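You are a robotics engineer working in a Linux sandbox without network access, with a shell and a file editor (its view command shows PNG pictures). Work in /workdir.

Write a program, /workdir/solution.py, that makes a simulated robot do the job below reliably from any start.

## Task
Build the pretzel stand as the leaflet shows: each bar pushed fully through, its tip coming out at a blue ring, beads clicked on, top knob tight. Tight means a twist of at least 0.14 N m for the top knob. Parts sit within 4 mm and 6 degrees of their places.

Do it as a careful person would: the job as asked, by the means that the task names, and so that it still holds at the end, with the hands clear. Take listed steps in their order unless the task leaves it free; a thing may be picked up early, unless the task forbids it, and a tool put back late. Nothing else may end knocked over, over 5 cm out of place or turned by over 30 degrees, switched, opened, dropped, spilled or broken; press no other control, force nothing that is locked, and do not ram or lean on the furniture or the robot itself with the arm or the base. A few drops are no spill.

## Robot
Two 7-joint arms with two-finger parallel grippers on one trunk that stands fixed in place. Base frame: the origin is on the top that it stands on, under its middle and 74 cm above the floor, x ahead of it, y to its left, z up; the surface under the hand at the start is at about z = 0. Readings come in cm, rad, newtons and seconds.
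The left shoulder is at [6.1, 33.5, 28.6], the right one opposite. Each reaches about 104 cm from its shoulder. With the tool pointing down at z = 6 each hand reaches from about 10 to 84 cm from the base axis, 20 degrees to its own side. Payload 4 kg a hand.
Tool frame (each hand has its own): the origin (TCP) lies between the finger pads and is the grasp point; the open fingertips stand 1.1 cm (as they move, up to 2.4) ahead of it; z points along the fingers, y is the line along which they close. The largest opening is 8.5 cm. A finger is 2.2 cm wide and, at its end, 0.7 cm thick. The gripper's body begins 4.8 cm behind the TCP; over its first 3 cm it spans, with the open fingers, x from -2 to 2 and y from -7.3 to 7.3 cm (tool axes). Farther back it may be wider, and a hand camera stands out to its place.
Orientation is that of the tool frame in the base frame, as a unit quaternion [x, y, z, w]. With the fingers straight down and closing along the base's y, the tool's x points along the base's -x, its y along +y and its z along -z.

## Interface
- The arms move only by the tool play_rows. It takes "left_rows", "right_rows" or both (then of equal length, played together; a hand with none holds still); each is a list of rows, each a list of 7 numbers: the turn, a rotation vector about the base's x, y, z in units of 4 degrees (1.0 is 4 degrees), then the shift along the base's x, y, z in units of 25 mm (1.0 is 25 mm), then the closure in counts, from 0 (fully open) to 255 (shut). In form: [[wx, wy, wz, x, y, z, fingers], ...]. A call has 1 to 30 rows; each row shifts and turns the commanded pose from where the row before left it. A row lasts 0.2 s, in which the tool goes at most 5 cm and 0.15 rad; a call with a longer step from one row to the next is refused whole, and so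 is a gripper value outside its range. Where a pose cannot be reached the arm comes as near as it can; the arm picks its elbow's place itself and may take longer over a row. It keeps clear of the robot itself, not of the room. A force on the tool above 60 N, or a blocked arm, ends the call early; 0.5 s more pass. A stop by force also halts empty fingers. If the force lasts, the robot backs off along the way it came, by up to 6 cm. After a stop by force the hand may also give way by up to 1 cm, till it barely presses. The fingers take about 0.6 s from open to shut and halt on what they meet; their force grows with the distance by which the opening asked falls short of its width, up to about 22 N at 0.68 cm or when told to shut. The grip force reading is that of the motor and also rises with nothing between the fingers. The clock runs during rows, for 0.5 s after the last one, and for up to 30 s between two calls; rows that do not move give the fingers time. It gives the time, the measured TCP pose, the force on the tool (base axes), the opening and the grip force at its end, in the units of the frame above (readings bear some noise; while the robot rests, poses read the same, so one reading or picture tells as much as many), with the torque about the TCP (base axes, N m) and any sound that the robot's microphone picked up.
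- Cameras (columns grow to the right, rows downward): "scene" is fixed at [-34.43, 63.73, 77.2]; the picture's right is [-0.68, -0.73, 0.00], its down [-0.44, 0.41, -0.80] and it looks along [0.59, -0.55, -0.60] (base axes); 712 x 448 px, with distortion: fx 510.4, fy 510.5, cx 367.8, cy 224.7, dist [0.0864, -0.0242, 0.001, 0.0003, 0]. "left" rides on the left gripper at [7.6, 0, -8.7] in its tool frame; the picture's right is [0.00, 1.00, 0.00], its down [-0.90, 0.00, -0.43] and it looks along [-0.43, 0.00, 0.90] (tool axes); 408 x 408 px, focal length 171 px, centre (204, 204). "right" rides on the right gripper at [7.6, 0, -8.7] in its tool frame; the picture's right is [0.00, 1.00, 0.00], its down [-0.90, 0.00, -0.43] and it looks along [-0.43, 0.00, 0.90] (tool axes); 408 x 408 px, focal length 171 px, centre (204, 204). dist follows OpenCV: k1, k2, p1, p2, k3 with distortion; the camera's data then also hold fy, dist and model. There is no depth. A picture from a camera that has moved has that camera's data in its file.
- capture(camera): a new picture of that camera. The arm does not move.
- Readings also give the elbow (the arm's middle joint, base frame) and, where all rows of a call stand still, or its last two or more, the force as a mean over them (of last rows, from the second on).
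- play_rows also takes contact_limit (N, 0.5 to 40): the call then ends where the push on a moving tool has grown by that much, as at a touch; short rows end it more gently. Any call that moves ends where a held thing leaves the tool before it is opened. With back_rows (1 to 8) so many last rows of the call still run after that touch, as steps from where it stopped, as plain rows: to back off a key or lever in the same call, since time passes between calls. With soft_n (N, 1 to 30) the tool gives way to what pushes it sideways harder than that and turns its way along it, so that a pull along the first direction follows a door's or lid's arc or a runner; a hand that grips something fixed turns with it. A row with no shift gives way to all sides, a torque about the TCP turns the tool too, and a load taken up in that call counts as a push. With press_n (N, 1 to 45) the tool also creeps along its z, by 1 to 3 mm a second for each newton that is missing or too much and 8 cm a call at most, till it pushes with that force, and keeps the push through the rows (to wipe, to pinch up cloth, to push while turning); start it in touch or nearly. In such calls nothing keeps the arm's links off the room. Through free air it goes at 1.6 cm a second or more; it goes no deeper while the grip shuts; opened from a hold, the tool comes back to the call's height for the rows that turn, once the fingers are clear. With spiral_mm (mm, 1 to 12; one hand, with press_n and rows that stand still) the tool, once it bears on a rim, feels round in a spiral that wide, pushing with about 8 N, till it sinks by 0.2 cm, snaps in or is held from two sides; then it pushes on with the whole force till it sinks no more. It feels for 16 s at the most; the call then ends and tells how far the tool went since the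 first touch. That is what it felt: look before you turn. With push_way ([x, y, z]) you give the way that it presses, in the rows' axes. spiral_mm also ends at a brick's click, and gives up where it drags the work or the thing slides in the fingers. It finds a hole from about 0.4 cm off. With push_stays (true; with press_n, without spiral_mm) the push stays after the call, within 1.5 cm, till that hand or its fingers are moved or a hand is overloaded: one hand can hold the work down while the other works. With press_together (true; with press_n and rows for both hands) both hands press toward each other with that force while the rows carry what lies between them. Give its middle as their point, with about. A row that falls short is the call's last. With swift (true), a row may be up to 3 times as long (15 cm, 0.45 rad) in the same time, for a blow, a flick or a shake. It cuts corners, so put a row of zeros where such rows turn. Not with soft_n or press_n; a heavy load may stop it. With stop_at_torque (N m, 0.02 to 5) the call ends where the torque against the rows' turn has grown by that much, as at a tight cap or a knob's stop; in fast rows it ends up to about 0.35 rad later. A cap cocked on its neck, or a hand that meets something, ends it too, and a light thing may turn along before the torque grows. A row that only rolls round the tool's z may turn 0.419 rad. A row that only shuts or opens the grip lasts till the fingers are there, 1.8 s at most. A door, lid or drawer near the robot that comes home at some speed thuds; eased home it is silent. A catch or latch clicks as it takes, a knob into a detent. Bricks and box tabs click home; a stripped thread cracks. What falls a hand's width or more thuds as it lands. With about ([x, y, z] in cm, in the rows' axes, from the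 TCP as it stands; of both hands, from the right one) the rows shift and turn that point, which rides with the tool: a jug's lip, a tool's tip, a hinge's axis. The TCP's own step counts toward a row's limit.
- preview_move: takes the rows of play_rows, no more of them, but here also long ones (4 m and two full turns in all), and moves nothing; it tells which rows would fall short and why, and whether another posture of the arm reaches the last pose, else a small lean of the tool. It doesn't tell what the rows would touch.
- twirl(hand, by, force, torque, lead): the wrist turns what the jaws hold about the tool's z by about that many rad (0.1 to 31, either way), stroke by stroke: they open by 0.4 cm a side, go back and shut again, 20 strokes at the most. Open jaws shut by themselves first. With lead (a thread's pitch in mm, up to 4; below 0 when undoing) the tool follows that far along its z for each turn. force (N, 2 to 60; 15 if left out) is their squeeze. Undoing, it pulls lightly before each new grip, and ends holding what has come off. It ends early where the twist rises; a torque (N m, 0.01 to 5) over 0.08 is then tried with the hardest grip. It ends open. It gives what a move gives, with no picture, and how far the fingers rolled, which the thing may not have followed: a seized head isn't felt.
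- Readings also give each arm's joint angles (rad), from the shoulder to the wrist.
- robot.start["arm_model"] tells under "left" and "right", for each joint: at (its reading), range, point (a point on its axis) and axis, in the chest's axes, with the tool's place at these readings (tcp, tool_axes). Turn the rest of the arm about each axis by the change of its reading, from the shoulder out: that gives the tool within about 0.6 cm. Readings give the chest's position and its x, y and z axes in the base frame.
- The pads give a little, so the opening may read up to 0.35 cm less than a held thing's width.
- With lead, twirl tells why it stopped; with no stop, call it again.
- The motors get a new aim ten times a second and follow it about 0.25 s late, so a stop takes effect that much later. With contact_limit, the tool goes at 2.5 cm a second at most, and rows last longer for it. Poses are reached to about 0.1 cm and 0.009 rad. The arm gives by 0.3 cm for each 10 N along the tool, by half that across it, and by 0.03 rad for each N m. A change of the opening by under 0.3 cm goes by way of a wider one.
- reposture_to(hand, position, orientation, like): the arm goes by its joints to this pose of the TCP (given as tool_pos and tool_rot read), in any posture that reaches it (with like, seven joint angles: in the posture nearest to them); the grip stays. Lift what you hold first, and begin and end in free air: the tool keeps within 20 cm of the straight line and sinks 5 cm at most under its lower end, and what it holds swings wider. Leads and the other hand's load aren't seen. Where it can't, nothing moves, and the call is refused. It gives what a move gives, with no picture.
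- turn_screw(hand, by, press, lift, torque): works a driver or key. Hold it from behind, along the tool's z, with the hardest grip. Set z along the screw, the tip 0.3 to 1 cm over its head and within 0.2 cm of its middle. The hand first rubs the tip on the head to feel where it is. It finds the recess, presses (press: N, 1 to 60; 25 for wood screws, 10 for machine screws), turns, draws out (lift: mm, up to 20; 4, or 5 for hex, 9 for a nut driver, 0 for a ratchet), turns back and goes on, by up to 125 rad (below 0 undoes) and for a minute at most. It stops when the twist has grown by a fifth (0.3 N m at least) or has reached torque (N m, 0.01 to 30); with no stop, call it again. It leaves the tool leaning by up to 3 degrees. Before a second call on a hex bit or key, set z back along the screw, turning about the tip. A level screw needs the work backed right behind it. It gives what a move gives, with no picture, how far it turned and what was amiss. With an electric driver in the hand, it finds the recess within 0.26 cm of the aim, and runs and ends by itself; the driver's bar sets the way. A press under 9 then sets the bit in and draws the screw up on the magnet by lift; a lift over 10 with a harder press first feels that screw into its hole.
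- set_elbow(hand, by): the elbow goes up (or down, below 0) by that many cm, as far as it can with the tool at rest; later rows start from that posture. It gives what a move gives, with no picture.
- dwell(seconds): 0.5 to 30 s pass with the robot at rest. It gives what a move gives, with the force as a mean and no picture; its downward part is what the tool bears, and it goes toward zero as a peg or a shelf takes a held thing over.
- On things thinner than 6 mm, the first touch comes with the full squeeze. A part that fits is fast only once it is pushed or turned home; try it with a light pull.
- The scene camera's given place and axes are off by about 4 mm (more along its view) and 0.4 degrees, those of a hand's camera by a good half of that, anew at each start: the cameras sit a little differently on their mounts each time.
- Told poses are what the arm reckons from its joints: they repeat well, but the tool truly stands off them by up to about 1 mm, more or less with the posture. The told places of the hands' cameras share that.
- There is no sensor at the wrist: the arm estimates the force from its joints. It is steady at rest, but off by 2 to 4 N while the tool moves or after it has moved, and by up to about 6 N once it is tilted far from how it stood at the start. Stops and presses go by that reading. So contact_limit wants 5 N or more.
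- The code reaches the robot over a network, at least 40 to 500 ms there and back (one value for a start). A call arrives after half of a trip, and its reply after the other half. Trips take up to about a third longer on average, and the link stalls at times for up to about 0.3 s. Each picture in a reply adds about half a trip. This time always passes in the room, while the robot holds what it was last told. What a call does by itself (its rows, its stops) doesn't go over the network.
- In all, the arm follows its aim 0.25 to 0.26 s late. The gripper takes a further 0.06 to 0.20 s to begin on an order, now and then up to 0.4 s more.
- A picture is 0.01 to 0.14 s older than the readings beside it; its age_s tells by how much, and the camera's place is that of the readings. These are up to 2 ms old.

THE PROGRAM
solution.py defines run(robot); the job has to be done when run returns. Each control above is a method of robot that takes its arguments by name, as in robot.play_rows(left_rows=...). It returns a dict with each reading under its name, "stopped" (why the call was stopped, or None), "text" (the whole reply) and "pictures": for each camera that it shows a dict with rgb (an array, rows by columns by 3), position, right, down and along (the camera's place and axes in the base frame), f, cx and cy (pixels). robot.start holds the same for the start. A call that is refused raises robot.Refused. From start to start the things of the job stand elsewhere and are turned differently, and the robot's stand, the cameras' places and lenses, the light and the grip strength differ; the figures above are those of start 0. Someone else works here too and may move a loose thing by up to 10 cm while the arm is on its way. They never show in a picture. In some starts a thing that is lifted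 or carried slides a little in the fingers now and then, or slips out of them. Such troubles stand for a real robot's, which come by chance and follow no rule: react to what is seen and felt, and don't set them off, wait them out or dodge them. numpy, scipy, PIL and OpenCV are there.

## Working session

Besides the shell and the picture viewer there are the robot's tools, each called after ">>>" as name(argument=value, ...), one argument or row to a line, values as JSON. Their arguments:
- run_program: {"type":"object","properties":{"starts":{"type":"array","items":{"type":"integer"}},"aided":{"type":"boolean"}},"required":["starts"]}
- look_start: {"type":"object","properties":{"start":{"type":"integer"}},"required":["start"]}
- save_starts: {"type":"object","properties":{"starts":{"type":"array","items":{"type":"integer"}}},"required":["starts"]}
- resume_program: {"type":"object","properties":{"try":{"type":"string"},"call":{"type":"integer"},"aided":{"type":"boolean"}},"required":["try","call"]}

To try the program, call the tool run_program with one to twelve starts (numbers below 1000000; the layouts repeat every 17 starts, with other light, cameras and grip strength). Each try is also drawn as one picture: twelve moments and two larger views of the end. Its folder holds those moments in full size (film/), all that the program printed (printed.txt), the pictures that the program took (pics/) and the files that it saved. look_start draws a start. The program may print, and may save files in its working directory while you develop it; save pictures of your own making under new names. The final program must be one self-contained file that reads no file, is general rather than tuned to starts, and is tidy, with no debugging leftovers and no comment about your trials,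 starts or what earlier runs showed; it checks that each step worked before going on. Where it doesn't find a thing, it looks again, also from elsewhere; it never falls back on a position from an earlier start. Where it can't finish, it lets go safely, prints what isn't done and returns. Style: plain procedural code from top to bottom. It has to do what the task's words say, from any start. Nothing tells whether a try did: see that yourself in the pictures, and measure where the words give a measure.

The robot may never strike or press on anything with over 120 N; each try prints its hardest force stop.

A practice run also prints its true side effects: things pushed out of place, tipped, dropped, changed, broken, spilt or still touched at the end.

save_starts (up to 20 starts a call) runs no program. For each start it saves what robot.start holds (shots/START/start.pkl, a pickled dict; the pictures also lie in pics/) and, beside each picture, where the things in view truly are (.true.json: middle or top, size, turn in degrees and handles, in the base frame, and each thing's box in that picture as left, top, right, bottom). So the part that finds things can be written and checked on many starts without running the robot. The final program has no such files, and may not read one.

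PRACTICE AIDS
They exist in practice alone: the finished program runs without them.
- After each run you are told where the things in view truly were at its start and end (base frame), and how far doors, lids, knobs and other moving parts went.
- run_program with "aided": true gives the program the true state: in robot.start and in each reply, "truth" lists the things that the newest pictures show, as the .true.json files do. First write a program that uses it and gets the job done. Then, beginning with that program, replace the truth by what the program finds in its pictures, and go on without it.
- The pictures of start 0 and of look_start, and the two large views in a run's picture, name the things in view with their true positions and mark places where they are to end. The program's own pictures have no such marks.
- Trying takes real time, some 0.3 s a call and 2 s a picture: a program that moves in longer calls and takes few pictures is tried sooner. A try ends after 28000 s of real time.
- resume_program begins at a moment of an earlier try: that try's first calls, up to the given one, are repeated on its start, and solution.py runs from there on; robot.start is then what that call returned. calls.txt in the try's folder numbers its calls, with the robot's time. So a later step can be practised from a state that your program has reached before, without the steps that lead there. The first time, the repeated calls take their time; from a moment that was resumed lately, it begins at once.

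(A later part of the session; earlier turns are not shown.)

```bash
cd /workdir && ls runs | tr '\n' ' '; echo; cat tmp/dry.py; for r in 039_start111 039_start112 039_start113; do echo == $r; ls runs/$r | grep -v '^[vc][0-9]*\.pkl' | head -30 | tr '\n' ' '; echo; grep -n -E 'TROUBLE|  !|shift_aside|site|END' runs/$r/log.txt runs/$r/files/log.txt 2>/dev/null | cut -c1-220 | head -40; done
```

```text
002_start1 003_start0 004_start0 005_start0 006_start0 006_start3 006_start9 007_start0 008_start0 009_start0 010_start0 011_start0 012_start0 013_start0 014_start0 015_start0 016_start0 017_start0 018_start0 019_start0 020_start0 021_start0 022_start0 023_start0 024_start0 025_start0 025_start10 025_start2 026_start0 026_start18 026_start19 026_start21 026_start22 026_start23 026_start24 026_start25 026_start27 026_start28 026_start3 026_start9 027_start27 027_start29 027_start30 027_start31 027_start32 027_start33 028_start0 028_start2 028_start3 028_start5 029_start0 029_start2 029_start3 029_start5 030_start1 030_start10 030_start11 030_start3 030_start8 031_start1 031_start10 031_start11 031_start3 031_start8 032_start1 032_start10 032_start11 032_start13 032_start3 032_start6 033_start16 033_start21 033_start26 033_start31 033_start41 033_start46 034_start15 034_start2 034_start5 035_start15 035_start2 035_start5 036_start100 036_start101 036_start102 036_start103 036_start104 036_start105 037_start106 037_start107 037_start108 037_start109 037_start110 037_start111 038_start112 038_start113 038_start114 038_start115 038_start116 039_start111 039_start112 039_start113 
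exec(open('/workdir/tmp/off.py').read())
import time,os,traceback
VERB=os.environ.get('V')
def dry():
    g=globals(); D=Record(n=0,t=0,aim={})
    def call(name,**k):
        D.n+=1; stopped=None
        if name=='reposture_to':
            D.t+=1+2.7*abs(read(k['hand'],'joint angles')-k['like']).max(); setq(k['hand'],k['like'])
        if name=='play_rows':
            h='left' if 'left_rows' in k else 'right'; T=tool(h); q=read(h,'joint angles')
            for r in k[h+'_rows']:
                T=T.copy(); T[:3,:3]=Rotation.from_rotvec(np.radians(4*np.array(r[:3]))).as_matrix()@T[:3,:3]; T[:3,3]+=2.5*np.array(r[3:6])
                q,ok=solve(h,T[None],q[None],8); q=q[0]; D.t+=0.2
                if not ok[0] or not within_limits(h,q[None])[0]: print('   !! row short',h,q,[x.name for x in traceback.extract_stack()[-6:-2]]); break
            D.t+=0.7
            setq(h,q,None if state.closure[h]==255 else 8.5-state.closure[h]/30)
        if name=='twirl': stopped='torque asked for'
        if k.get('contact_limit')==6 and 'right_rows' in k and state.load['right']: state.snapped=True
        for hand,load in state.load.items():
            if load: load.pose=tool(hand)@load.in_hand
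        return {**state.reading,'stopped':stopped}
    def shut_on(hand,width): open_to(hand,0); state.reading[hand+'_opening']=width
    _open=g['open_to']
    def open_to(hand,width): _open(hand,width); state.reading[hand+'_opening']=width
    def confirm(views,doubts,others=None):
        for t in doubts: t.match=1
        if others and os.environ.get("PUSH"):
            D.c=getattr(D,"c",0)+1
            for t in doubts: t.pose=t.pose@shift(0,0,-.3*(D.c%2))
    def examine(thing): thing.upright=True
    def look(hand): D.n+=1; D.t+=0.5
    _bf=g['best_fit']
    def best_fit(thing,poses,views,*a): return thing if views[0] is None else _bf(thing,poses,views,*a)
    g.update(best_fit=best_fit,call=call,shut_on=shut_on,open_to=open_to,confirm=confirm,look=look,examine=examine)
    state.robot=Record(Refused=KeyError)
    for n in ('set_post','slide_stand','build_level','screw_on_knob','shift_aside','put_down','park','set_bar','set_bead'):
        def mk(n,f):
            def w(*a):
                if VERB or n in('shift_aside',): print('  -',n,[getattr(x,'kind',x) for x in a],round(D.t),round(time.process_time()))
                return f(*a)
            return w
        g[n]=mk(n,g[n])
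    return D
if __name__=='__main__':
  D=None
  for s in map(int,sys.argv[1:]):
    f=f'/workdir/tmp/found{s}.pkl'
    if os.path.exists(f):
        offline(s); vars(state).update(pickle.load(open(f,'rb')))
    else:
        t0=time.process_time(); vs=survey_views(s); ok=find_things(vs); print(s,ok,round(time.process_time()-t0),' '.join(f"{t.kind}{np.round(t.pose[:3,3],1).tolist()}m{t.match:.2f}".replace(' ','') for t in state.things),len(state.clutter))
        pickle.dump({k:v for k,v in vars(state).items() if k in('things','foot','table','room','leaflet','clutter')},open(f,'wb'))
    if D is None: D=dry()
    state.robot=Record(Refused=KeyError); D.n=D.t=0; t0=time.process_time()
    try:
        for hand in HANDS: glide(hand, (HIGH - tool(hand)[2, 3]) * Z, limit=None)
        build(); res='OK'
    except Trouble as e: res=f'TROUBLE {e} '+str([x.name+':'+str(x.lineno) for x in traceback.extract_tb(e.__traceback__) if x.name!='w'][-4:])
    print(s,res,'site',state.site and (state.site.pose[:2,3],round(heading(state.site.pose[:3,0]))),'calls',D.n,'t',round(D.t),'cpu',round(time.process_time()-t0),flush=True)
== 039_start111
calls.log calls.txt film film.png log.txt pics printed.txt solution.py state0004.pkl state0052.pkl state0087.pkl state0100.pkl state0196.pkl state0306.pkl state0434.pkl state0457.pkl state0460.pkl state0486.pkl state0571.pkl state0573.pkl state0596.pkl state0664.pkl state0715.pkl state0724.pkl state0749.pkl 
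runs/039_start111/log.txt:11:81   ! glide<set_post<build r F [-0.2, 1.8, -0.1] {'stopped': "stopped in row 12 (right hand): the force on the tool changed by as much as was asked; the commanded pose now lies on
runs/039_start111/log.txt:15:87   site [35.1  1.9] 90 []
runs/039_start111/log.txt:27:159   ! glide<push<build_level l F [0.0, 1.8, 0.0] {'stopped': "stopped in row 9 (left hand): the force on the tool changed by as much as was asked; the commanded pose now lies on t
runs/039_start111/log.txt:33:181   ! glide<set_bead<build_level r F [-2.9, -2.0, -3.0] {'stopped': "stopped in row 15 (right hand): the force on the tool changed by as much as was asked; the commanded pose now lies on
runs/039_start111/log.txt:47:252   ! glide<set_bar<build_level l F [3.1, 3.0, 0.0] {'stopped': "stopped in row 24 (left hand): the force on the tool changed by as much as was asked; the commanded pose now lies on 
runs/039_start111/log.txt:49:267   ! glide<push<build_level l F [-1.2, 2.8, 0.0] {'stopped': "stopped in row 10 (left hand): the force on the tool changed by as much as was asked; the commanded pose now lies on 
runs/039_start111/log.txt:55:292   ! glide<set_bead<build_level r F [-2.4, -0.4, -2.9] {'stopped': "stopped in row 15 (right hand): the force on the tool changed by as much as was asked; the commanded pose now lies on
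runs/039_start111/log.txt:64:316 - shift_aside bar t 651.2 cpu 56 real 1128
runs/039_start111/log.txt:75:397   ! glide<push<build_level l F [0.2, 2.1, -0.3] {'stopped': "stopped in row 10 (left hand): the force on the tool changed by as much as was asked; the commanded pose now lies on 
runs/039_start111/log.txt:81:421   ! glide<set_bead<build_level r F [-1.4, -0.8, -1.9] {'stopped': "stopped in row 15 (right hand): the force on the tool changed by as much as was asked; the commanded pose now lies on
runs/039_start111/log.txt:91:457 TROUBLE the left hand did not get hold of its part ['fetch:1246', 'pick:1140', 'take:1124', 'shut_on:633']
runs/039_start111/log.txt:98:486 - shift_aside bar t 1016.0 cpu 94 real 1772
runs/039_start111/log.txt:108:553   ! glide<set_bar<build_level l F [2.0, 2.1, -1.3] {'stopped': "stopped in row 24 (left hand): the force on the tool changed by as much as was asked; the commanded pose now lies on 
runs/039_start111/log.txt:110:564   ! glide<push<build_level l F [-1.7, 2.1, 0.5] {'stopped': "stopped in row 10 (left hand): the force on the tool changed by as much as was asked; the commanded pose now lies on 
runs/039_start111/log.txt:112:571 TROUBLE the bead is not where it was expected ['fetch:1246', 'pick:1136', 'confirm:1831', 'confirm:1034']
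runs/039_start111/log.txt:122:628   ! glide<push<build_level l F [-1.7, 2.3, 1.2] {'stopped': "stopped in row 10 (left hand): the force on the tool changed by as much as was asked; the commanded pose now lies on 
runs/039_start111/log.txt:128:651   ! glide<set_bead<build_level r F [-1.7, -0.4, -1.5] {'stopped': "stopped in row 15 (right hand): the force on the tool changed by as much as was asked; the commanded pose now lies on
runs/039_start111/log.txt:136:664 - shift_aside knob t 1408.9 cpu 120 real 2482
runs/039_start111/log.txt:141:679   ! glide<put_down<shift_aside r F [-1.7, 0.0, 3.0] {'stopped': "stopped in row 11 (right hand): the force on the tool changed by as much as was asked; the commanded pose now lies on
runs/039_start111/log.txt:147:715 TROUBLE the knob is not where it was expected ['screw_on_knob:1676', 'confirm:1831', 'confirm:1034']
runs/039_start111/log.txt:160:783   ! glide<screw_on_knob<build r F [-0.9, -2.4, 0.4] {'stopped': "stopped in row 9 (right hand): the force on the tool changed by as much as was asked; the commanded pose now lies on 
runs/039_start111/log.txt:161:784   ! screw_on_knob<build<_run_code r F [-0.9, -1.1, -2.1] {'fingers rolled': 12.008, 'strokes': 5}
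runs/039_start111/log.txt:162:785   ! screw_on_knob<build<_run_code r F [-0.8, -0.7, -0.9] {'fingers rolled': 12.008, 'strokes': 5}
runs/039_start111/log.txt:163:786   ! screw_on_knob<build<_run_code r F [-0.7, -1.7, -0.6] {'fingers rolled': 12.008, 'strokes': 5}
runs/039_start111/log.txt:164:787   ! screw_on_knob<build<_run_code r F [-1.3, -1.0, -1.6] {'stopped': 'the twist at the wrist rose to the torque asked for', 'fingers rolled': 1.798, 'strokes': 3}
runs/039_start111/log.txt:183:827 END t 1936.2 cpu 153 real 3447 troubles 3
== 039_start112
calls.log calls.txt film film.png log.txt pics printed.txt solution.py state0004.pkl state0049.pkl state0064.pkl state0074.pkl state0100.pkl state0152.pkl state0162.pkl state0266.pkl state0371.pkl state0471.pkl state0574.pkl 
runs/039_start112/log.txt:6:49 - shift_aside post t 94.6 cpu 51 real 180
runs/039_start112/log.txt:9:64 TROUBLE the post is not where it was expected ['shift_aside:1224', 'pick:1142', 'confirm:1831', 'confirm:1034']
runs/039_start112/log.txt:21:129   ! glide<set_post<build r F [-0.5, 0.1, -1.5] {'stopped': "stopped in row 7 (right hand): the force on the tool changed by as much as was asked; the commanded pose now lies on 
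runs/039_start112/log.txt:26:145   ! glide<set_post<build r F [-0.5, -0.3, -1.2] {'stopped': "stopped in row 7 (right hand): the force on the tool changed by as much as was asked; the commanded pose now lies on 
runs/039_start112/log.txt:31:152   site [30.9 20.8] 90 []
runs/039_start112/log.txt:43:222   ! glide<push<build_level l F [-2.4, -1.0, 0.2] {'stopped': "stopped in row 10 (left hand): the force on the tool changed by as much as was asked; the commanded pose now lies on 
runs/039_start112/log.txt:49:252   ! glide<set_bead<build_level r F [0.9, -1.8, -1.7] {'stopped': "stopped in row 15 (right hand): the force on the tool changed by as much as was asked; the commanded pose now lies on
runs/039_start112/log.txt:64:327   ! glide<push<build_level l F [-0.9, 2.0, -2.4] {'stopped': "stopped in row 9 (left hand): the force on the tool changed by as much as was asked; the commanded pose now lies on t
runs/039_start112/log.txt:70:355   ! glide<set_bead<build_level r F [1.2, -0.6, -0.9] {'stopped': "stopped in row 15 (right hand): the force on the tool changed by as much as was asked; the commanded pose now lies on
runs/039_start112/log.txt:85:427   ! glide<push<build_level l F [-1.8, -0.5, -0.9] {'stopped': "stopped in row 10 (left hand): the force on the tool changed by as much as was asked; the commanded pose now lies on 
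runs/039_start112/log.txt:91:456   ! glide<set_bead<build_level r F [-0.2, 0.0, -1.5] {'stopped': "stopped in row 15 (right hand): the force on the tool changed by as much as was asked; the commanded pose now lies on
runs/039_start112/log.txt:106:531   ! glide<push<build_level l F [-2.7, 0.9, -0.5] {'stopped': "stopped in row 10 (left hand): the force on the tool changed by as much as was asked; the commanded pose now lies on 
runs/039_start112/log.txt:112:560   ! glide<set_bead<build_level r F [0.8, -0.4, -2.4] {'stopped': "stopped in row 15 (right hand): the force on the tool changed by as much as was asked; the commanded pose now lies on
runs/039_start112/log.txt:125:614   ! glide<screw_on_knob<build r F [0.4, 0.5, 0.5] {'stopped': "stopped in row 10 (right hand): the force on the tool changed by as much as was asked; the commanded pose now lies on
runs/039_start112/log.txt:126:615   ! screw_on_knob<build<_run_code r F [-0.1, 0.7, 0.0] {'fingers rolled': 12.008, 'strokes': 6}
runs/039_start112/log.txt:127:616   ! screw_on_knob<build<_run_code r F [-0.9, -0.2, 0.0] {'fingers rolled': 12.008, 'strokes': 6}
runs/039_start112/log.txt:128:617   ! screw_on_knob<build<_run_code r F [-0.8, 0.6, -0.2] {'fingers rolled': 12.008, 'strokes': 5}
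runs/039_start112/log.txt:129:618   ! screw_on_knob<build<_run_code r F [0.1, 0.5, 0.2] {'stopped': 'the twist at the wrist rose to the torque asked for', 'fingers rolled': 1.641, 'strokes': 3}
runs/039_start112/log.txt:148:655 END t 1567.0 cpu 151 real 2862 troubles 1
== 039_start113
calls.log calls.txt film film.png log.txt pics printed.txt solution.py state0004.pkl state0052.pkl state0100.pkl state0114.pkl state0219.pkl state0296.pkl state0297.pkl state0319.pkl state0378.pkl state0486.pkl state0550.pkl state0577.pkl state0606.pkl state0629.pkl state0770.pkl state0771.pkl state0796.pkl state0863.pkl 
runs/039_start113/log.txt:6:52 - shift_aside post t 98.5 cpu 40 real 177
runs/039_start113/log.txt:16:96   ! glide<set_post<build r F [0.0, -0.7, 2.4] {'stopped': "stopped in row 12 (right hand): the force on the tool changed by as much as was asked; the commanded pose now lies on
runs/039_start113/log.txt:20:100   site [37.2  4. ] 90 []
runs/039_start113/log.txt:32:182   ! glide<push<build_level l F [0.2, -0.5, -0.9] {'stopped': "stopped in row 11 (left hand): the force on the tool changed by as much as was asked; the commanded pose now lies on 
runs/039_start113/log.txt:38:204   ! glide<set_bead<build_level r F [-0.5, -1.4, -1.7] {'stopped': "stopped in row 12 (right hand): the force on the tool changed by as much as was asked; the commanded pose now lies on
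runs/039_start113/log.txt:53:280   ! glide<push<build_level l F [-0.7, 0.7, -1.3] {'stopped': "stopped in row 11 (left hand): the force on the tool changed by as much as was asked; the commanded pose now lies on 
runs/039_start113/log.txt:57:295   ! reposture<try_to_go<go r F [-0.7, -1.9, -3.0] {'stopped': 'stopped (right hand): the held thing left the tool; the commanded pose is now the measured one', 'heard': 'thud', 'st
runs/039_start113/log.txt:58:296 TROUBLE the bead slipped in the right hand ['try_to_go:560', 'travel:540', 'reposture:526', 'check_load:644']
runs/039_start113/log.txt:67:341   ! glide<push<build_level l F [-1.1, 1.0, -1.1] {'stopped': "stopped in row 11 (left hand): the force on the tool changed by as much as was asked; the commanded pose now lies on 
runs/039_start113/log.txt:73:362   ! glide<set_bead<build_level r F [-0.5, -3.9, -1.6] {'stopped': "stopped in row 14 (right hand): the force on the tool changed by as much as was asked; the commanded pose now lies on
runs/039_start113/log.txt:88:444   ! glide<push<build_level l F [-0.6, 0.7, 0.8] {'stopped': "stopped in row 10 (left hand): the force on the tool changed by as much as was asked; the commanded pose now lies on 
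runs/039_start113/log.txt:94:470   ! glide<set_bead<build_level r F [-0.4, -3.1, 0.9] {'stopped': "stopped in row 12 (right hand): the force on the tool changed by as much as was asked; the commanded pose now lies on
runs/039_start113/log.txt:103:514 - shift_aside bead t 1067.3 cpu 87 real 1878
runs/039_start113/log.txt:109:550 TROUBLE the bead is not where it was expected ['examine:1071']
runs/039_start113/log.txt:116:594 - shift_aside bead t 1260.9 cpu 122 real 2185
runs/039_start113/log.txt:120:605   ! reposture<try_to_go<go r F [2.3, -4.6, 0.6] {'stopped': 'stopped (right hand): the held thing left the tool; the commanded pose is now the measured one', 'stopped (right hand
runs/039_start113/log.txt:121:606 TROUBLE the bead slipped in the right hand ['try_to_go:560', 'travel:540', 'reposture:526', 'check_load:644']
runs/039_start113/log.txt:128:643 - shift_aside bead t 1374.8 cpu 150 real 2373
runs/039_start113/log.txt:134:674 - shift_aside bead t 1442.1 cpu 153 real 2466
runs/039_start113/log.txt:147:758   ! glide<push<build_level l F [-1.6, 2.5, 0.2] {'stopped': "stopped in row 10 (left hand): the force on the tool changed by as much as was asked; the commanded pose now lies on 
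runs/039_start113/log.txt:149:769   ! glide<pick<fetch r F [-1.0, -1.5, 1.7] {'stopped': 'stopped in row 4 (right hand): the held thing left the tool; the commanded pose is now the measured one', 'stopped in
runs/039_start113/log.txt:150:770 TROUBLE the bead slipped in the right hand ['glide:598', '<genexpr>:598', 'play:589', 'check_load:644']
runs/039_start113/log.txt:160:826   ! glide<push<build_level l F [-0.7, 3.1, -1.0] {'stopped': "stopped in row 9 (left hand): the force on the tool changed by as much as was asked; the commanded pose now lies on t
runs/039_start113/log.txt:166:850   ! glide<set_bead<build_level r F [0.9, -3.3, -1.2] {'stopped': "stopped in row 11 (right hand): the force on the tool changed by as much as was asked; the commanded pose now lies on
runs/039_start113/log.txt:174:863 - shift_aside knob t 1846.2 cpu 185 real 3258
runs/039_start113/log.txt:179:878   ! glide<put_down<shift_aside r F [0.1, -4.2, 2.8] {'stopped': "stopped in row 11 (right hand): the force on the tool changed by as much as was asked; the commanded pose now lies on
runs/039_start113/log.txt:185:915   ! glide<screw_on_knob<build r F [-1.9, -0.9, 2.7] {'stopped': "stopped in row 9 (right hand): the force on the tool changed by as much as was asked; the commanded pose now lies on 
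runs/039_start113/log.txt:186:916   ! screw_on_knob<build<_run_code r F [-0.3, -1.2, 0.6] {'fingers rolled': 12.008, 'strokes': 5}
runs/039_start113/log.txt:187:917   ! screw_on_knob<build<_run_code r F [-1.4, 0.3, 0.6] {'fingers rolled': 12.008, 'strokes': 5}
runs/039_start113/log.txt:188:918   ! screw_on_knob<build<_run_code r F [-2.6, -0.1, 2.0] {'fingers rolled': 12.008, 'strokes': 5}
runs/039_start113/log.txt:189:919   ! screw_on_knob<build<_run_code r F [1.4, -0.5, 1.7] {'stopped': 'the twist at the wrist rose to the torque asked for', 'fingers rolled': 1.658, 'strokes': 3}
runs/039_start113/log.txt:208:961 END t 2220.4 cpu 193 real 3962 troubles 4
```

```bash
cd /workdir && sed -n 60,102p runs/039_start111/log.txt | cut -c1-260; echo; awk '$1>=316 && $1<=345' runs/039_start111/calls.log | cut -c1-170; echo ...; awk '$1>=440 && $1<=460' runs/039_start111/calls.log | cut -c1-170; echo ...;  awk '$1>=486 && $1<=525' runs/039_start111/calls.log | cut -c1-170
```

```text
306 - secure t 625.3 cpu 56 real 1088
306 == build_level 2 t 625.3 cpu 56 real 1088
306 - turn_stand 2 t 625.3 cpu 56 real 1088
316 - set_bar 2 t 651.2 cpu 56 real 1128
316 - shift_aside bar t 651.2 cpu 56 real 1128
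322   confirm pick [322]  | bar m0.99 [27.88 25.17  1.94] d[ 0.03  0.05 -0.04] r[ 0.  -0.1 -0. ] E[ 0.    0.04 -0.06]
328   confirm pick [328]  | bar m0.98 [27.89 25.1   7.99] d[ 0.02 -0.01  0.05] r[-0.  -0.4  0. ] E[ 0.01 -0.03 -0.02]
328 - put_down left t 672.2 cpu 57 real 1155
333   confirm put_down [333]  | bar m0.97 [35.49 37.83  6.25] d[-0.    0.02  0.02] r[-0.2 -0.8  0. ] E[-0.05  0.02 -0.09]
345   confirm pick [345]  | bar m1.00 [35.66 37.86  0.82] d[-0.08 -0.09  0.03] r[ 0.9 -0.  -0. ] E[ 0.03  0.06 -0.01]
352   confirm pick [352]  | bar m0.99 [35.64 37.83  6.81] d[-0.02  0.01  0.03] r[ 0.1 -0.2 -0. ] E[ 0.02  0.03 -0.03]
362   confirm thread_bar [361, 362]  | bar m0.91 [35.43 17.44 21.75] d[ 0.17 -0.01 -0.09] r[-0.1 -0.   0. ] E[0.02 0.11 0.15] | post m0.98 [35.54  0.83  3.1 ] d[0.01 0.19 0.01] r[ 0.2 -0.1 -0.5] E[-0.01  0.05  0.05]
368   confirm thread_bar [367, 368]  | bar m0.99 [35.59 15.18 21.66] d[-0.    0.01 -0.04] r[ 0.1 -0.1 -0. ] E[0.07 0.15 0.16] | post m0.97 [35.56  0.82  3.08] d[ 0.01  0.02 -0.02] r[ 0. -0.  0.] E[0.01 0.04 0.03]
381   confirm thread_bar [381]  | post m0.96 [35.54  0.88  3.08] d[-0.06 -0.03 -0.  ] r[-0.1  0.  -0.1] E[-0.    0.09  0.03]
388 - push left 6 t 784.0 cpu 60 real 1340
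397   ! glide<push<build_level l F [0.2, 2.1, -0.3] {'stopped': "stopped in row 10 (left hand): the force on the tool changed by as much as was asked; the commanded pose now lies on 
405   confirm pick [405]  | bead m1.00 [ 34.54 -48.54   1.05] d[ 0.01  0.08 -0.  ] r[-0.  0.  0.] E[ 0.04  0.06 -0.05]
413   confirm pick [413]  | bead m1.00 [ 34.54 -48.54   7.17] d[ 0.02 -0.06  0.01] r[-0.  0. -0.] E[0.04 0.06 0.07]
413 - set_bead bar bead t 836.0 cpu 61 real 1468
418   confirm set_bead [416, 418]  | bar m0.89 [35.41  2.33 21.54] d[-0.04  0.09  0.07] r[ 0.6  1.5 -0. ] E[-0.09  0.1   0.07]
418   confirm set_bead [418]  | bead m1.00 [27.29 -6.49 28.5 ] d[-0.03  0.01 -0.05] r[-0. -0. -0.] E[-0.01  0.01 -0.  ]
421   ! glide<set_bead<build_level r F [-1.4, -0.8, -1.9] {'stopped': "stopped in row 15 (right hand): the force on the tool changed by as much as was asked; the commanded pose now lies on
428 - see_home 2 t 870.0 cpu 62 real 1545
434   confirm out_of_seat [432, 434]  | post m0.94 [35.51  0.54  3.02] d[ 0.34 -0.03 -0.06] r[-0.1  0.1  0.2] E[-0.02  0.04 -0.03]
434   confirm out_of_seat [432, 434]  | bead m0.97 [35.41 -9.51 21.53] d[ 0.01 -0.06  0.05] r[ 0. -0.  0.] E[0.01 0.09 0.03]
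434   OUT 2 [-0.05  0.01] [(2, 0.05, 90), (1, 0.05, 90), (0, 0.05, 90)] ([35.5, 0.5, 14.9], 0)
434 - secure t 878.8 cpu 62 real 1557
434 == build_level 3 t 878.8 cpu 62 real 1557
434 - turn_stand 3 t 878.8 cpu 62 real 1557
444 - set_bar 3 t 904.8 cpu 63 real 1603
451   confirm pick [451]  | bar m0.99 [23.2  22.69  1.95] d[-0.05  0.32  0.04] r[0.4 0.1 0. ] E[-0.07  0.06 -0.05]
457 TROUBLE the left hand did not get hold of its part ['fetch:1246', 'pick:1140', 'take:1124', 'shut_on:633']
457 == let_go t 963.3 cpu 63 real 1675
460 == survey t 969.7 cpu 63 real 1684
486   found True foot[35.5,0.4,3.0]m0.71 post[35.6,0.5,3.1]m0.92S bar[22.7,23.6,1.8]m0.99? knob[29.2,-27.3,1.8]m0.98 bead[18.7,-21.7,1.1]m0.99 clutter 51
486 == build_level 3 t 1016.0 cpu 94 real 1772
486 - turn_stand 3 t 1016.0 cpu 94 real 1772
486 - set_bar 3 t 1016.0 cpu 94 real 1772
486 - shift_aside bar t 1016.0 cpu 94 real 1772
493   confirm pick [493]  | bar m0.98 [22.72 23.61  2.19] d[ 0.34 -0.03  0.02] r[-0.3  0.2  0. ] E[0.04 0.03 0.19]
500   confirm pick [500]  | bar m0.94 [22.72 23.58  8.14] d[-0.06 -0.05  0.02] r[ 0.  -0.2  0. ] E[0.04 0.01 0.14]
500 - put_down left t 1068.7 cpu 95 real 1827
503   confirm put_down [503]  | bar m0.99 [36.5  42.12  6.19] d[-0.06  0.04 -0.02] r[ 0.1 -0.3  0. ] E[0.03 0.02 0.05]

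316 glide<withdraw<turn_stand r 651.2 [35.39, 0.78, 35.68] F [-0.8, -0.6, -1.4] T [0.11, -0.29, 0.12] op 6.55 q [0.61, 0.35, -0.36, 1.3, 0.12, 1.52, 0.61] {'contact_limit
317 open_to<pick<shift_aside l 653.2 [30.18, 39.46, 40.03] F [-0.3, 2.0, 0.2] T [-0.38, 0.1, -0.05] op 3.0 q [-0.27, -0.15, -0.0, 1.7, 0.0, 1.6, -2.36]  
318 reposture<try_to_go<go l 656.0 [38.73, 37.68, 44.48] F [-2.0, 0.1, -0.5] T [-0.16, -0.14, -0.07] op 3.0 q [0.29, -0.37, 0.24, 1.83, 0.2, 1.14, -2.44]  
319 reposture<try_to_go<go l 658.4 [31.29, 25.6, 18.93] F [0.9, 1.8, 1.2] T [-0.34, 0.02, 0.03] op 3.0 q [0.85, 0.22, 0.81, 2.12, -0.26, 1.07, -2.19]  
320 reposture<try_to_go<go l 660.9 [21.91, 25.98, 7.96] F [-0.8, 0.9, 0.6] T [-0.23, -0.01, 0.27] op 3.0 q [1.38, 0.8, 1.33, 2.41, -0.7, 0.98, -1.94]  
321 reposture<try_to_go<go l 662.5 [28.66, 23.71, 8.86] F [-1.9, 0.2, -0.1] T [-0.19, 0.03, -0.03] op 3.0 q [1.46, 0.94, 1.34, 2.17, -0.63, 1.09, -1.76]  
323 glide<move<take l 665.2 [27.95, 25.07, 5.8] F [-2.2, 1.3, 0.8] T [-0.24, -0.04, 0.03] op 3.0 q [1.41, 0.99, 1.26, 2.23, -0.71, 1.0, -1.7] {'contact_limit': 15} 
324 glide<move<settle l 667.0 [27.53, 25.9, 3.42] F [-1.9, 1.3, -1.7] T [0.0, -0.04, 0.03] op 3.0 q [1.37, 1.02, 1.2, 2.27, -0.79, 0.92, -1.65] {'contact_limit': 15} 
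325 glide<move<settle l 668.0 [27.49, 25.98, 3.53] F [-2.0, 1.7, -1.3] T [-0.18, 0.01, 0.13] op 3.0 q [1.37, 1.01, 1.2, 2.28, -0.78, 0.92, -1.64] {'contact_limit': 15} 
326 shut_on<take<pick l 670.6 [27.49, 25.95, 3.55] F [-2.3, 1.4, -0.9] T [-0.2, -0.01, 0.08] op 1.48 q [1.37, 1.02, 1.2, 2.27, -0.78, 0.92, -1.65]  
327 glide<pick<shift_aside l 672.2 [27.47, 25.92, 9.57] F [-2.8, 1.5, -2.3] T [-0.13, -0.11, -0.01] op 1.48 q [1.46, 0.9, 1.36, 2.24, -0.6, 1.04, -1.72]  
329 reposture<try_to_go<go l 674.8 [23.82, 27.17, 10.15] F [-0.2, 0.0, -0.9] T [0.03, 0.2, 0.1] op 1.48 q [1.38, 0.71, 1.48, 2.44, -0.69, 0.96, -1.55]  
330 reposture<try_to_go<go l 677.9 [26.11, 35.87, 10.97] F [-2.1, -0.5, -0.7] T [0.07, -0.06, -0.09] op 1.48 q [0.72, 0.55, 0.69, 2.23, -0.03, 0.92, -2.1]  
331 reposture<try_to_go<go l 680.9 [44.18, 40.34, 16.5] F [-2.2, 2.6, -1.1] T [-0.45, -0.05, -0.18] op 1.48 q [0.08, 0.37, -0.08, 2.03, 0.62, 0.84, -2.65]  
332 reposture<try_to_go<go l 682.4 [35.06, 38.61, 7.87] F [-2.6, 0.3, -1.3] T [0.01, 0.04, -0.01] op 1.48 q [0.2, 0.58, 0.04, 2.12, 0.47, 0.81, -2.65]  
334 glide<put_down<shift_aside l 685.8 [35.11, 38.62, 2.99] F [-1.6, -2.1, 2.7] T [0.17, 0.06, -0.09] op 1.48 q [0.23, 0.7, 0.08, 2.14, 0.5, 0.66, -2.71] {'contact_limit'
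335 open_to<put_down<shift_aside l 687.0 [35.06, 38.76, 2.87] F [-2.0, -0.1, -0.7] T [-0.06, -0.09, 0.0] op 2.96 q [0.21, 0.7, 0.08, 2.14, 0.49, 0.66, -2.69]  
336 glide<withdraw<put_down l 689.8 [36.16, 36.83, 7.38] F [-3.7, 0.2, -0.3] T [-0.09, -0.3, -0.23] op 2.96 q [0.23, 0.6, 0.04, 2.08, 0.42, 0.83, -2.64] {'contact_limit':
337 reposture<try_to_go<go l 691.4 [40.89, 41.75, 9.79] F [-1.7, -0.5, -1.2] T [0.03, -0.08, 0.05] op 2.96 q [0.08, 0.56, 0.14, 1.95, 0.28, 0.84, -2.69]  
338 reposture<try_to_go<go l 694.7 [38.54, 42.47, 8.17] F [-0.8, 0.8, 0.0] T [-0.07, -0.04, 0.13] op 2.96 q [-0.17, 0.56, 0.0, 1.99, 0.17, 0.81, -1.88]  
339 reposture<try_to_go<go l 698.2 [37.1, 43.03, 7.42] F [0.4, 1.0, 0.6] T [-0.24, 0.14, 0.07] op 2.96 q [-0.41, 0.56, -0.1, 2.02, 0.04, 0.77, -1.05]  
340 reposture<try_to_go<go l 701.6 [36.53, 43.73, 7.37] F [0.6, 1.8, 0.3] T [-0.15, 0.15, 0.0] op 2.96 q [-0.62, 0.56, -0.17, 2.05, -0.12, 0.73, -0.18]  
341 reposture<try_to_go<go l 705.0 [36.45, 45.09, 7.9] F [-0.1, 1.2, -1.3] T [-0.3, -0.03, 0.17] op 2.96 q [-0.85, 0.56, -0.26, 2.09, -0.25, 0.69, 0.65]  
342 reposture<try_to_go<go l 708.4 [36.62, 47.32, 8.95] F [0.3, 1.9, -2.0] T [-0.28, 0.01, -0.23] op 2.96 q [-1.09, 0.57, -0.38, 2.12, -0.37, 0.64, 1.48]  
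343 reposture<try_to_go<go l 711.8 [36.48, 50.37, 10.37] F [0.3, 1.2, 0.0] T [-0.15, 0.15, -0.2] op 2.96 q [-1.32, 0.57, -0.48, 2.16, -0.51, 0.6, 2.32]  
344 reposture<try_to_go<go l 713.5 [32.07, 43.78, 7.15] F [2.1, 1.1, -0.6] T [-0.08, 0.16, -0.28] op 2.96 q [-1.44, 0.78, -0.48, 2.24, -0.55, 0.64, 2.58]  
...
440 glide<move<turn_stand r 890.7 [35.55, 0.52, 27.61] F [-2.1, -1.6, 0.0] T [0.15, -0.32, 0.1] op 6.51 q [0.82, 0.36, -0.04, 1.52, 0.02, 1.27, -0.87] {'contact_limit': 1
441 shut_on<turn_stand<build_level r 894.6 [35.58, 0.47, 27.6] F [-1.1, -2.7, -1.3] T [0.22, -0.27, 0.0] op 3.0 q [0.81, 0.36, -0.04, 1.52, 0.01, 1.26, -0.86]  
442 glide<turn_stand<build_level r 899.4 [35.56, 0.52, 27.6] F [-1.3, -0.7, -1.0] T [0.14, -0.2, 0.12] op 3.0 q [0.61, 0.38, -0.33, 1.5, 0.12, 1.28, 0.61]  
443 open_to<turn_stand<build_level r 900.8 [35.56, 0.52, 27.6] F [-0.3, -1.0, -0.6] T [0.09, -0.16, 0.15] op 6.55 q [0.61, 0.38, -0.33, 1.5, 0.12, 1.28, 0.61]  
444 glide<withdraw<turn_stand r 904.8 [35.65, 0.49, 35.58] F [-1.8, -0.8, -0.2] T [0.07, -0.48, 0.07] op 6.55 q [0.62, 0.35, -0.34, 1.3, 0.11, 1.52, 0.63] {'contact_limit
445 open_to<pick<fetch l 906.3 [30.14, 39.51, 40.02] F [-0.6, 1.0, 1.7] T [-0.15, -0.03, 0.11] op 3.0 q [-0.27, -0.16, -0.0, 1.7, -0.0, 1.59, -2.35]  
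446 reposture<try_to_go<go l 909.9 [32.16, 40.93, 30.13] F [-1.3, 1.4, -0.1] T [-0.31, -0.05, 0.14] op 3.0 q [-0.45, 0.06, -0.08, 1.83, -0.07, 1.41, -1.48]  
447 reposture<try_to_go<go l 913.3 [31.07, 41.12, 20.74] F [1.1, 1.5, 0.6] T [-0.17, 0.2, 0.09] op 3.0 q [-0.66, 0.28, -0.19, 1.96, -0.13, 1.24, -0.62]  
448 reposture<try_to_go<go l 916.8 [28.22, 39.37, 13.2] F [1.3, -0.3, 0.5] T [0.2, 0.23, -0.08] op 3.0 q [-0.84, 0.5, -0.26, 2.09, -0.2, 1.06, 0.26]  
449 reposture<try_to_go<go l 920.3 [25.18, 35.54, 8.38] F [1.1, 1.0, 0.2] T [-0.15, 0.17, -0.08] op 3.0 q [-1.03, 0.72, -0.36, 2.22, -0.26, 0.88, 1.12]  
450 reposture<try_to_go<go l 923.8 [23.03, 30.55, 6.56] F [0.7, 1.4, -0.5] T [-0.15, 0.07, -0.05] op 3.0 q [-1.23, 0.94, -0.45, 2.35, -0.33, 0.7, 1.99]  
452 glide<move<take l 926.6 [22.74, 27.49, 4.67] F [4.1, 1.2, 4.8] T [-0.08, 0.37, -0.38] op 3.03 q [-1.2, 1.04, -0.48, 2.42, -0.37, 0.52, 2.01] {'contact_limit': 15} 
453 glide<move<settle l 929.0 [22.43, 25.5, 3.22] F [2.6, 3.4, 7.0] T [-0.03, 0.14, 0.0] op 3.29 q [-1.18, 1.13, -0.5, 2.46, -0.39, 0.4, 2.02] {'contact_limit': 15} 
454 glide<move<settle l 929.9 [22.47, 25.45, 3.15] F [-0.4, 3.7, 8.1] T [-0.03, 0.11, 0.06] op 3.29 q [-1.18, 1.13, -0.5, 2.46, -0.39, 0.4, 2.02] {'contact_limit': 15} 
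455 glide<move<settle l 930.9 [22.48, 25.43, 3.14] F [-0.2, 3.1, 9.0] T [-0.02, 0.14, 0.09] op 3.29 q [-1.18, 1.13, -0.5, 2.46, -0.39, 0.4, 2.02] {'contact_limit': 15} 
456 glide<move<settle l 931.9 [22.48, 25.44, 3.12] F [0.8, 0.9, 11.2] T [0.11, 0.13, 0.03] op 3.26 q [-1.18, 1.13, -0.51, 2.46, -0.39, 0.39, 2.02] {'contact_limit': 15} 
457 shut_on<take<pick l 963.3 [22.51, 25.53, 3.01] F [2.3, 1.5, 10.2] T [-0.03, 0.17, -0.17] op 2.77 q [-1.18, 1.14, -0.5, 2.45, -0.39, 0.4, 2.02]  
458 open_to<let_go<let_go l 965.1 [22.31, 25.28, 3.43] F [1.1, -1.5, 9.3] T [0.05, 0.11, -0.17] op 5.07 q [-1.18, 1.13, -0.51, 2.46, -0.39, 0.4, 2.02]  
459 glide<withdraw<let_go l 968.3 [22.92, 30.51, 6.1] F [3.1, 2.1, -1.0] T [-0.27, 0.36, -0.4] op 4.85 q [-1.24, 0.96, -0.46, 2.36, -0.31, 0.68, 1.98] {'contact_limit': 1
460 open_to<let_go<let_go r 969.7 [35.65, 0.49, 35.57] F [-0.9, -1.1, -0.8] T [0.13, -0.35, 0.11] op 8.51 q [0.62, 0.35, -0.34, 1.3, 0.11, 1.52, 0.63]  
...
487 open_to<pick<shift_aside l 1046.4 [30.16, 39.46, 39.98] F [-1.1, 0.0, 1.1] T [0.09, -0.04, -0.11] op 3.03 q [-0.23, -0.16, 0.03, 1.7, 0.0, 1.6, -1.84]  
488 reposture<try_to_go<go l 1047.9 [26.64, 41.07, 41.71] F [-1.5, 0.6, 0.7] T [-0.18, -0.14, 0.04] op 3.03 q [-0.29, -0.23, 0.06, 1.7, 0.01, 1.66, -1.97]  
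489 reposture<try_to_go<go l 1051.0 [32.24, 34.86, 29.4] F [-1.7, 1.1, 0.2] T [-0.29, -0.17, -0.03] op 3.03 q [-0.06, 0.02, -0.09, 1.9, 0.09, 1.36, -1.23]  
490 reposture<try_to_go<go l 1054.2 [30.58, 27.48, 17.44] F [-2.6, 2.0, 1.0] T [-0.37, -0.2, -0.08] op 3.03 q [0.43, 0.27, 0.03, 2.09, 0.17, 1.07, -0.49]  
491 reposture<try_to_go<go l 1057.4 [23.03, 23.72, 7.77] F [-1.3, 1.9, 1.2] T [-0.45, -0.04, -0.12] op 3.03 q [0.8, 0.52, 0.02, 2.29, 0.25, 0.78, 0.26]  
492 reposture<try_to_go<go l 1058.5 [23.22, 22.07, 8.86] F [-1.7, 1.8, -0.7] T [-0.21, 0.02, -0.12] op 3.03 q [0.82, 0.48, 0.01, 2.26, 0.22, 0.81, 0.23]  
494 glide<move<take l 1061.1 [22.77, 23.52, 5.97] F [-1.3, 2.0, 0.5] T [-0.38, 0.06, 0.08] op 3.03 q [0.81, 0.55, 0.03, 2.33, 0.26, 0.68, 0.21] {'contact_limit': 15} 
495 glide<move<settle l 1062.9 [22.37, 24.39, 3.69] F [-2.4, 1.8, 0.0] T [-0.26, -0.23, -0.11] op 3.03 q [0.83, 0.62, 0.06, 2.37, 0.28, 0.57, 0.17] {'contact_limit': 15} 
496 glide<move<settle l 1063.9 [22.49, 24.52, 3.73] F [-2.6, 1.7, 0.2] T [-0.38, -0.19, -0.05] op 3.03 q [0.81, 0.61, 0.05, 2.37, 0.29, 0.56, 0.19] {'contact_limit': 15} 
497 glide<move<settle l 1064.9 [22.41, 24.43, 3.73] F [-2.0, 1.5, -0.2] T [-0.35, -0.02, -0.1] op 3.03 q [0.82, 0.62, 0.05, 2.37, 0.28, 0.57, 0.18] {'contact_limit': 15} 
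498 shut_on<take<pick l 1067.1 [22.41, 24.44, 3.7] F [-2.5, 1.4, 0.0] T [-0.34, -0.04, -0.14] op 1.48 q [0.81, 0.62, 0.05, 2.37, 0.28, 0.57, 0.18]  
499 glide<pick<shift_aside l 1068.7 [22.37, 24.42, 9.71] F [-2.1, 1.2, -0.4] T [-0.35, 0.03, -0.07] op 1.48 q [0.78, 0.42, 0.01, 2.33, 0.24, 0.8, 0.24]  
501 reposture<try_to_go<go l 1073.5 [26.77, 26.11, 7.93] F [-0.1, 0.9, 0.2] T [-0.26, -0.01, 0.04] op 1.48 q [0.04, 0.48, 0.01, 2.3, -0.31, 0.72, -0.18]  
502 reposture<try_to_go<go l 1076.3 [36.92, 41.41, 7.85] F [0.1, 2.8, 0.4] T [-0.4, -0.08, -0.09] op 1.48 q [-0.7, 0.52, 0.01, 2.28, -0.88, 0.62, -0.58]  
504 glide<put_down<shift_aside l 1079.7 [36.96, 41.39, 2.84] F [0.7, 1.2, 0.6] T [-0.16, 0.42, -0.1] op 1.48 q [-0.77, 0.68, -0.08, 2.3, -1.05, 0.48, -0.38] {'contact_lim
505 open_to<put_down<shift_aside l 1081.3 [36.95, 41.38, 2.85] F [0.7, 1.3, 1.3] T [-0.11, 0.38, -0.12] op 2.96 q [-0.77, 0.68, -0.08, 2.3, -1.05, 0.48, -0.38]  
506 glide<withdraw<put_down l 1084.1 [35.86, 43.36, 7.42] F [0.8, 0.9, -0.3] T [-0.15, 0.15, -0.06] op 2.96 q [-0.75, 0.54, 0.04, 2.27, -0.85, 0.65, -0.54] {'contact_limi
507 reposture<try_to_go<go l 1087.3 [34.31, 36.36, 6.55] F [-0.7, 1.9, 0.9] T [-0.15, 0.02, 0.11] op 2.96 q [-0.38, 0.61, 0.06, 2.1, -0.43, 0.83, -1.25]  
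508 reposture<try_to_go<go l 1090.4 [34.15, 36.23, 6.42] F [0.3, 0.6, 0.2] T [-0.27, 0.11, -0.07] op 2.96 q [-0.05, 0.68, 0.05, 1.93, 0.0, 1.0, -1.99]  
509 reposture<try_to_go<go l 1093.6 [41.86, 36.61, 9.09] F [-3.7, 0.9, 0.9] T [-0.36, -0.26, -0.17] op 2.96 q [0.26, 0.76, -0.0, 1.76, 0.48, 1.18, -2.77]  
510 reposture<try_to_go<go l 1094.7 [39.34, 36.35, 8.22] F [-3.0, 1.5, -1.1] T [-0.1, 0.0, -0.14] op 2.96 q [0.29, 0.78, 0.02, 1.79, 0.44, 1.17, -2.71]  
511 reposture<try_to_go<go l 1095.9 [40.01, 36.22, 7.12] F [-3.0, 1.4, 0.6] T [-0.33, -0.14, -0.1] op 2.96 q [0.35, 0.83, 0.04, 1.78, 0.48, 1.18, -2.74]  
513 glide<move<take l 1098.6 [38.76, 38.23, 4.58] F [-2.7, 1.5, 0.2] T [-0.29, 0.1, -0.08] op 2.96 q [0.33, 0.86, 0.06, 1.85, 0.51, 1.07, -2.77] {'contact_limit': 15} 
514 glide<move<settle l 1100.4 [37.88, 39.67, 2.78] F [-3.2, 1.7, -1.2] T [-0.31, -0.05, -0.01] op 2.96 q [0.31, 0.89, 0.08, 1.89, 0.54, 0.99, -2.78] {'contact_limit': 15
515 glide<move<settle l 1101.4 [38.01, 39.67, 2.8] F [-5.2, 1.5, -1.1] T [-0.38, -0.16, -0.35] op 2.96 q [0.32, 0.89, 0.09, 1.9, 0.55, 0.98, -2.79] {'contact_limit': 15} 
516 glide<move<settle l 1102.4 [38.02, 39.67, 2.68] F [-4.1, 2.1, -0.6] T [-0.52, -0.11, -0.29] op 2.96 q [0.32, 0.9, 0.08, 1.88, 0.54, 1.0, -2.78] {'contact_limit': 15} 
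517 glide<move<settle l 1103.4 [37.94, 39.65, 2.8] F [-4.6, 2.2, -0.2] T [-0.38, -0.03, -0.42] op 2.96 q [0.32, 0.89, 0.08, 1.89, 0.53, 0.99, -2.78] {'contact_limit': 15}
518 shut_on<take<pick l 1105.9 [37.87, 39.72, 2.78] F [-4.5, 3.3, 0.1] T [-0.45, -0.1, -0.22] op 1.48 q [0.32, 0.89, 0.08, 1.89, 0.54, 0.99, -2.78]  
519 glide<pick<fetch l 1107.5 [37.87, 39.72, 8.78] F [-3.2, 0.3, -0.2] T [-0.19, -0.21, -0.26] op 1.48 q [0.32, 0.75, 0.09, 1.89, 0.51, 1.11, -2.7]  
521 reposture<try_to_go<go l 1111.8 [35.29, 39.18, 12.48] F [-2.8, 1.7, -0.6] T [-0.36, -0.19, -0.17] op 1.48 q [0.23, 0.58, 0.16, 1.92, 0.28, 1.12, -1.83]  
522 reposture<try_to_go<go l 1115.2 [34.14, 37.55, 16.12] F [-0.2, 1.0, -1.2] T [-0.26, 0.1, 0.04] op 1.48 q [0.11, 0.4, 0.19, 1.96, 0.06, 1.12, -0.97]  
523 reposture<try_to_go<go l 1118.7 [34.58, 35.73, 20.52] F [-1.4, 2.6, -0.2] T [-0.36, -0.07, 0.01] op 1.48 q [-0.02, 0.22, 0.21, 2.0, -0.15, 1.13, -0.11]  
524 reposture<try_to_go<go l 1121.9 [33.92, 29.5, 23.18] F [-0.4, 1.6, 0.6] T [-0.21, 0.02, 0.0] op 1.48 q [-0.15, 0.15, 0.12, 2.05, -0.38, 1.18, 0.66]  
525 reposture<try_to_go<go l 1125.1 [34.26, 23.91, 27.35] F [2.6, 1.7, -1.4] T [-0.33, 0.39, -0.25] op 1.48 q [-0.22, 0.08, 0.08, 2.09, -0.62, 1.24, 1.44]  
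```

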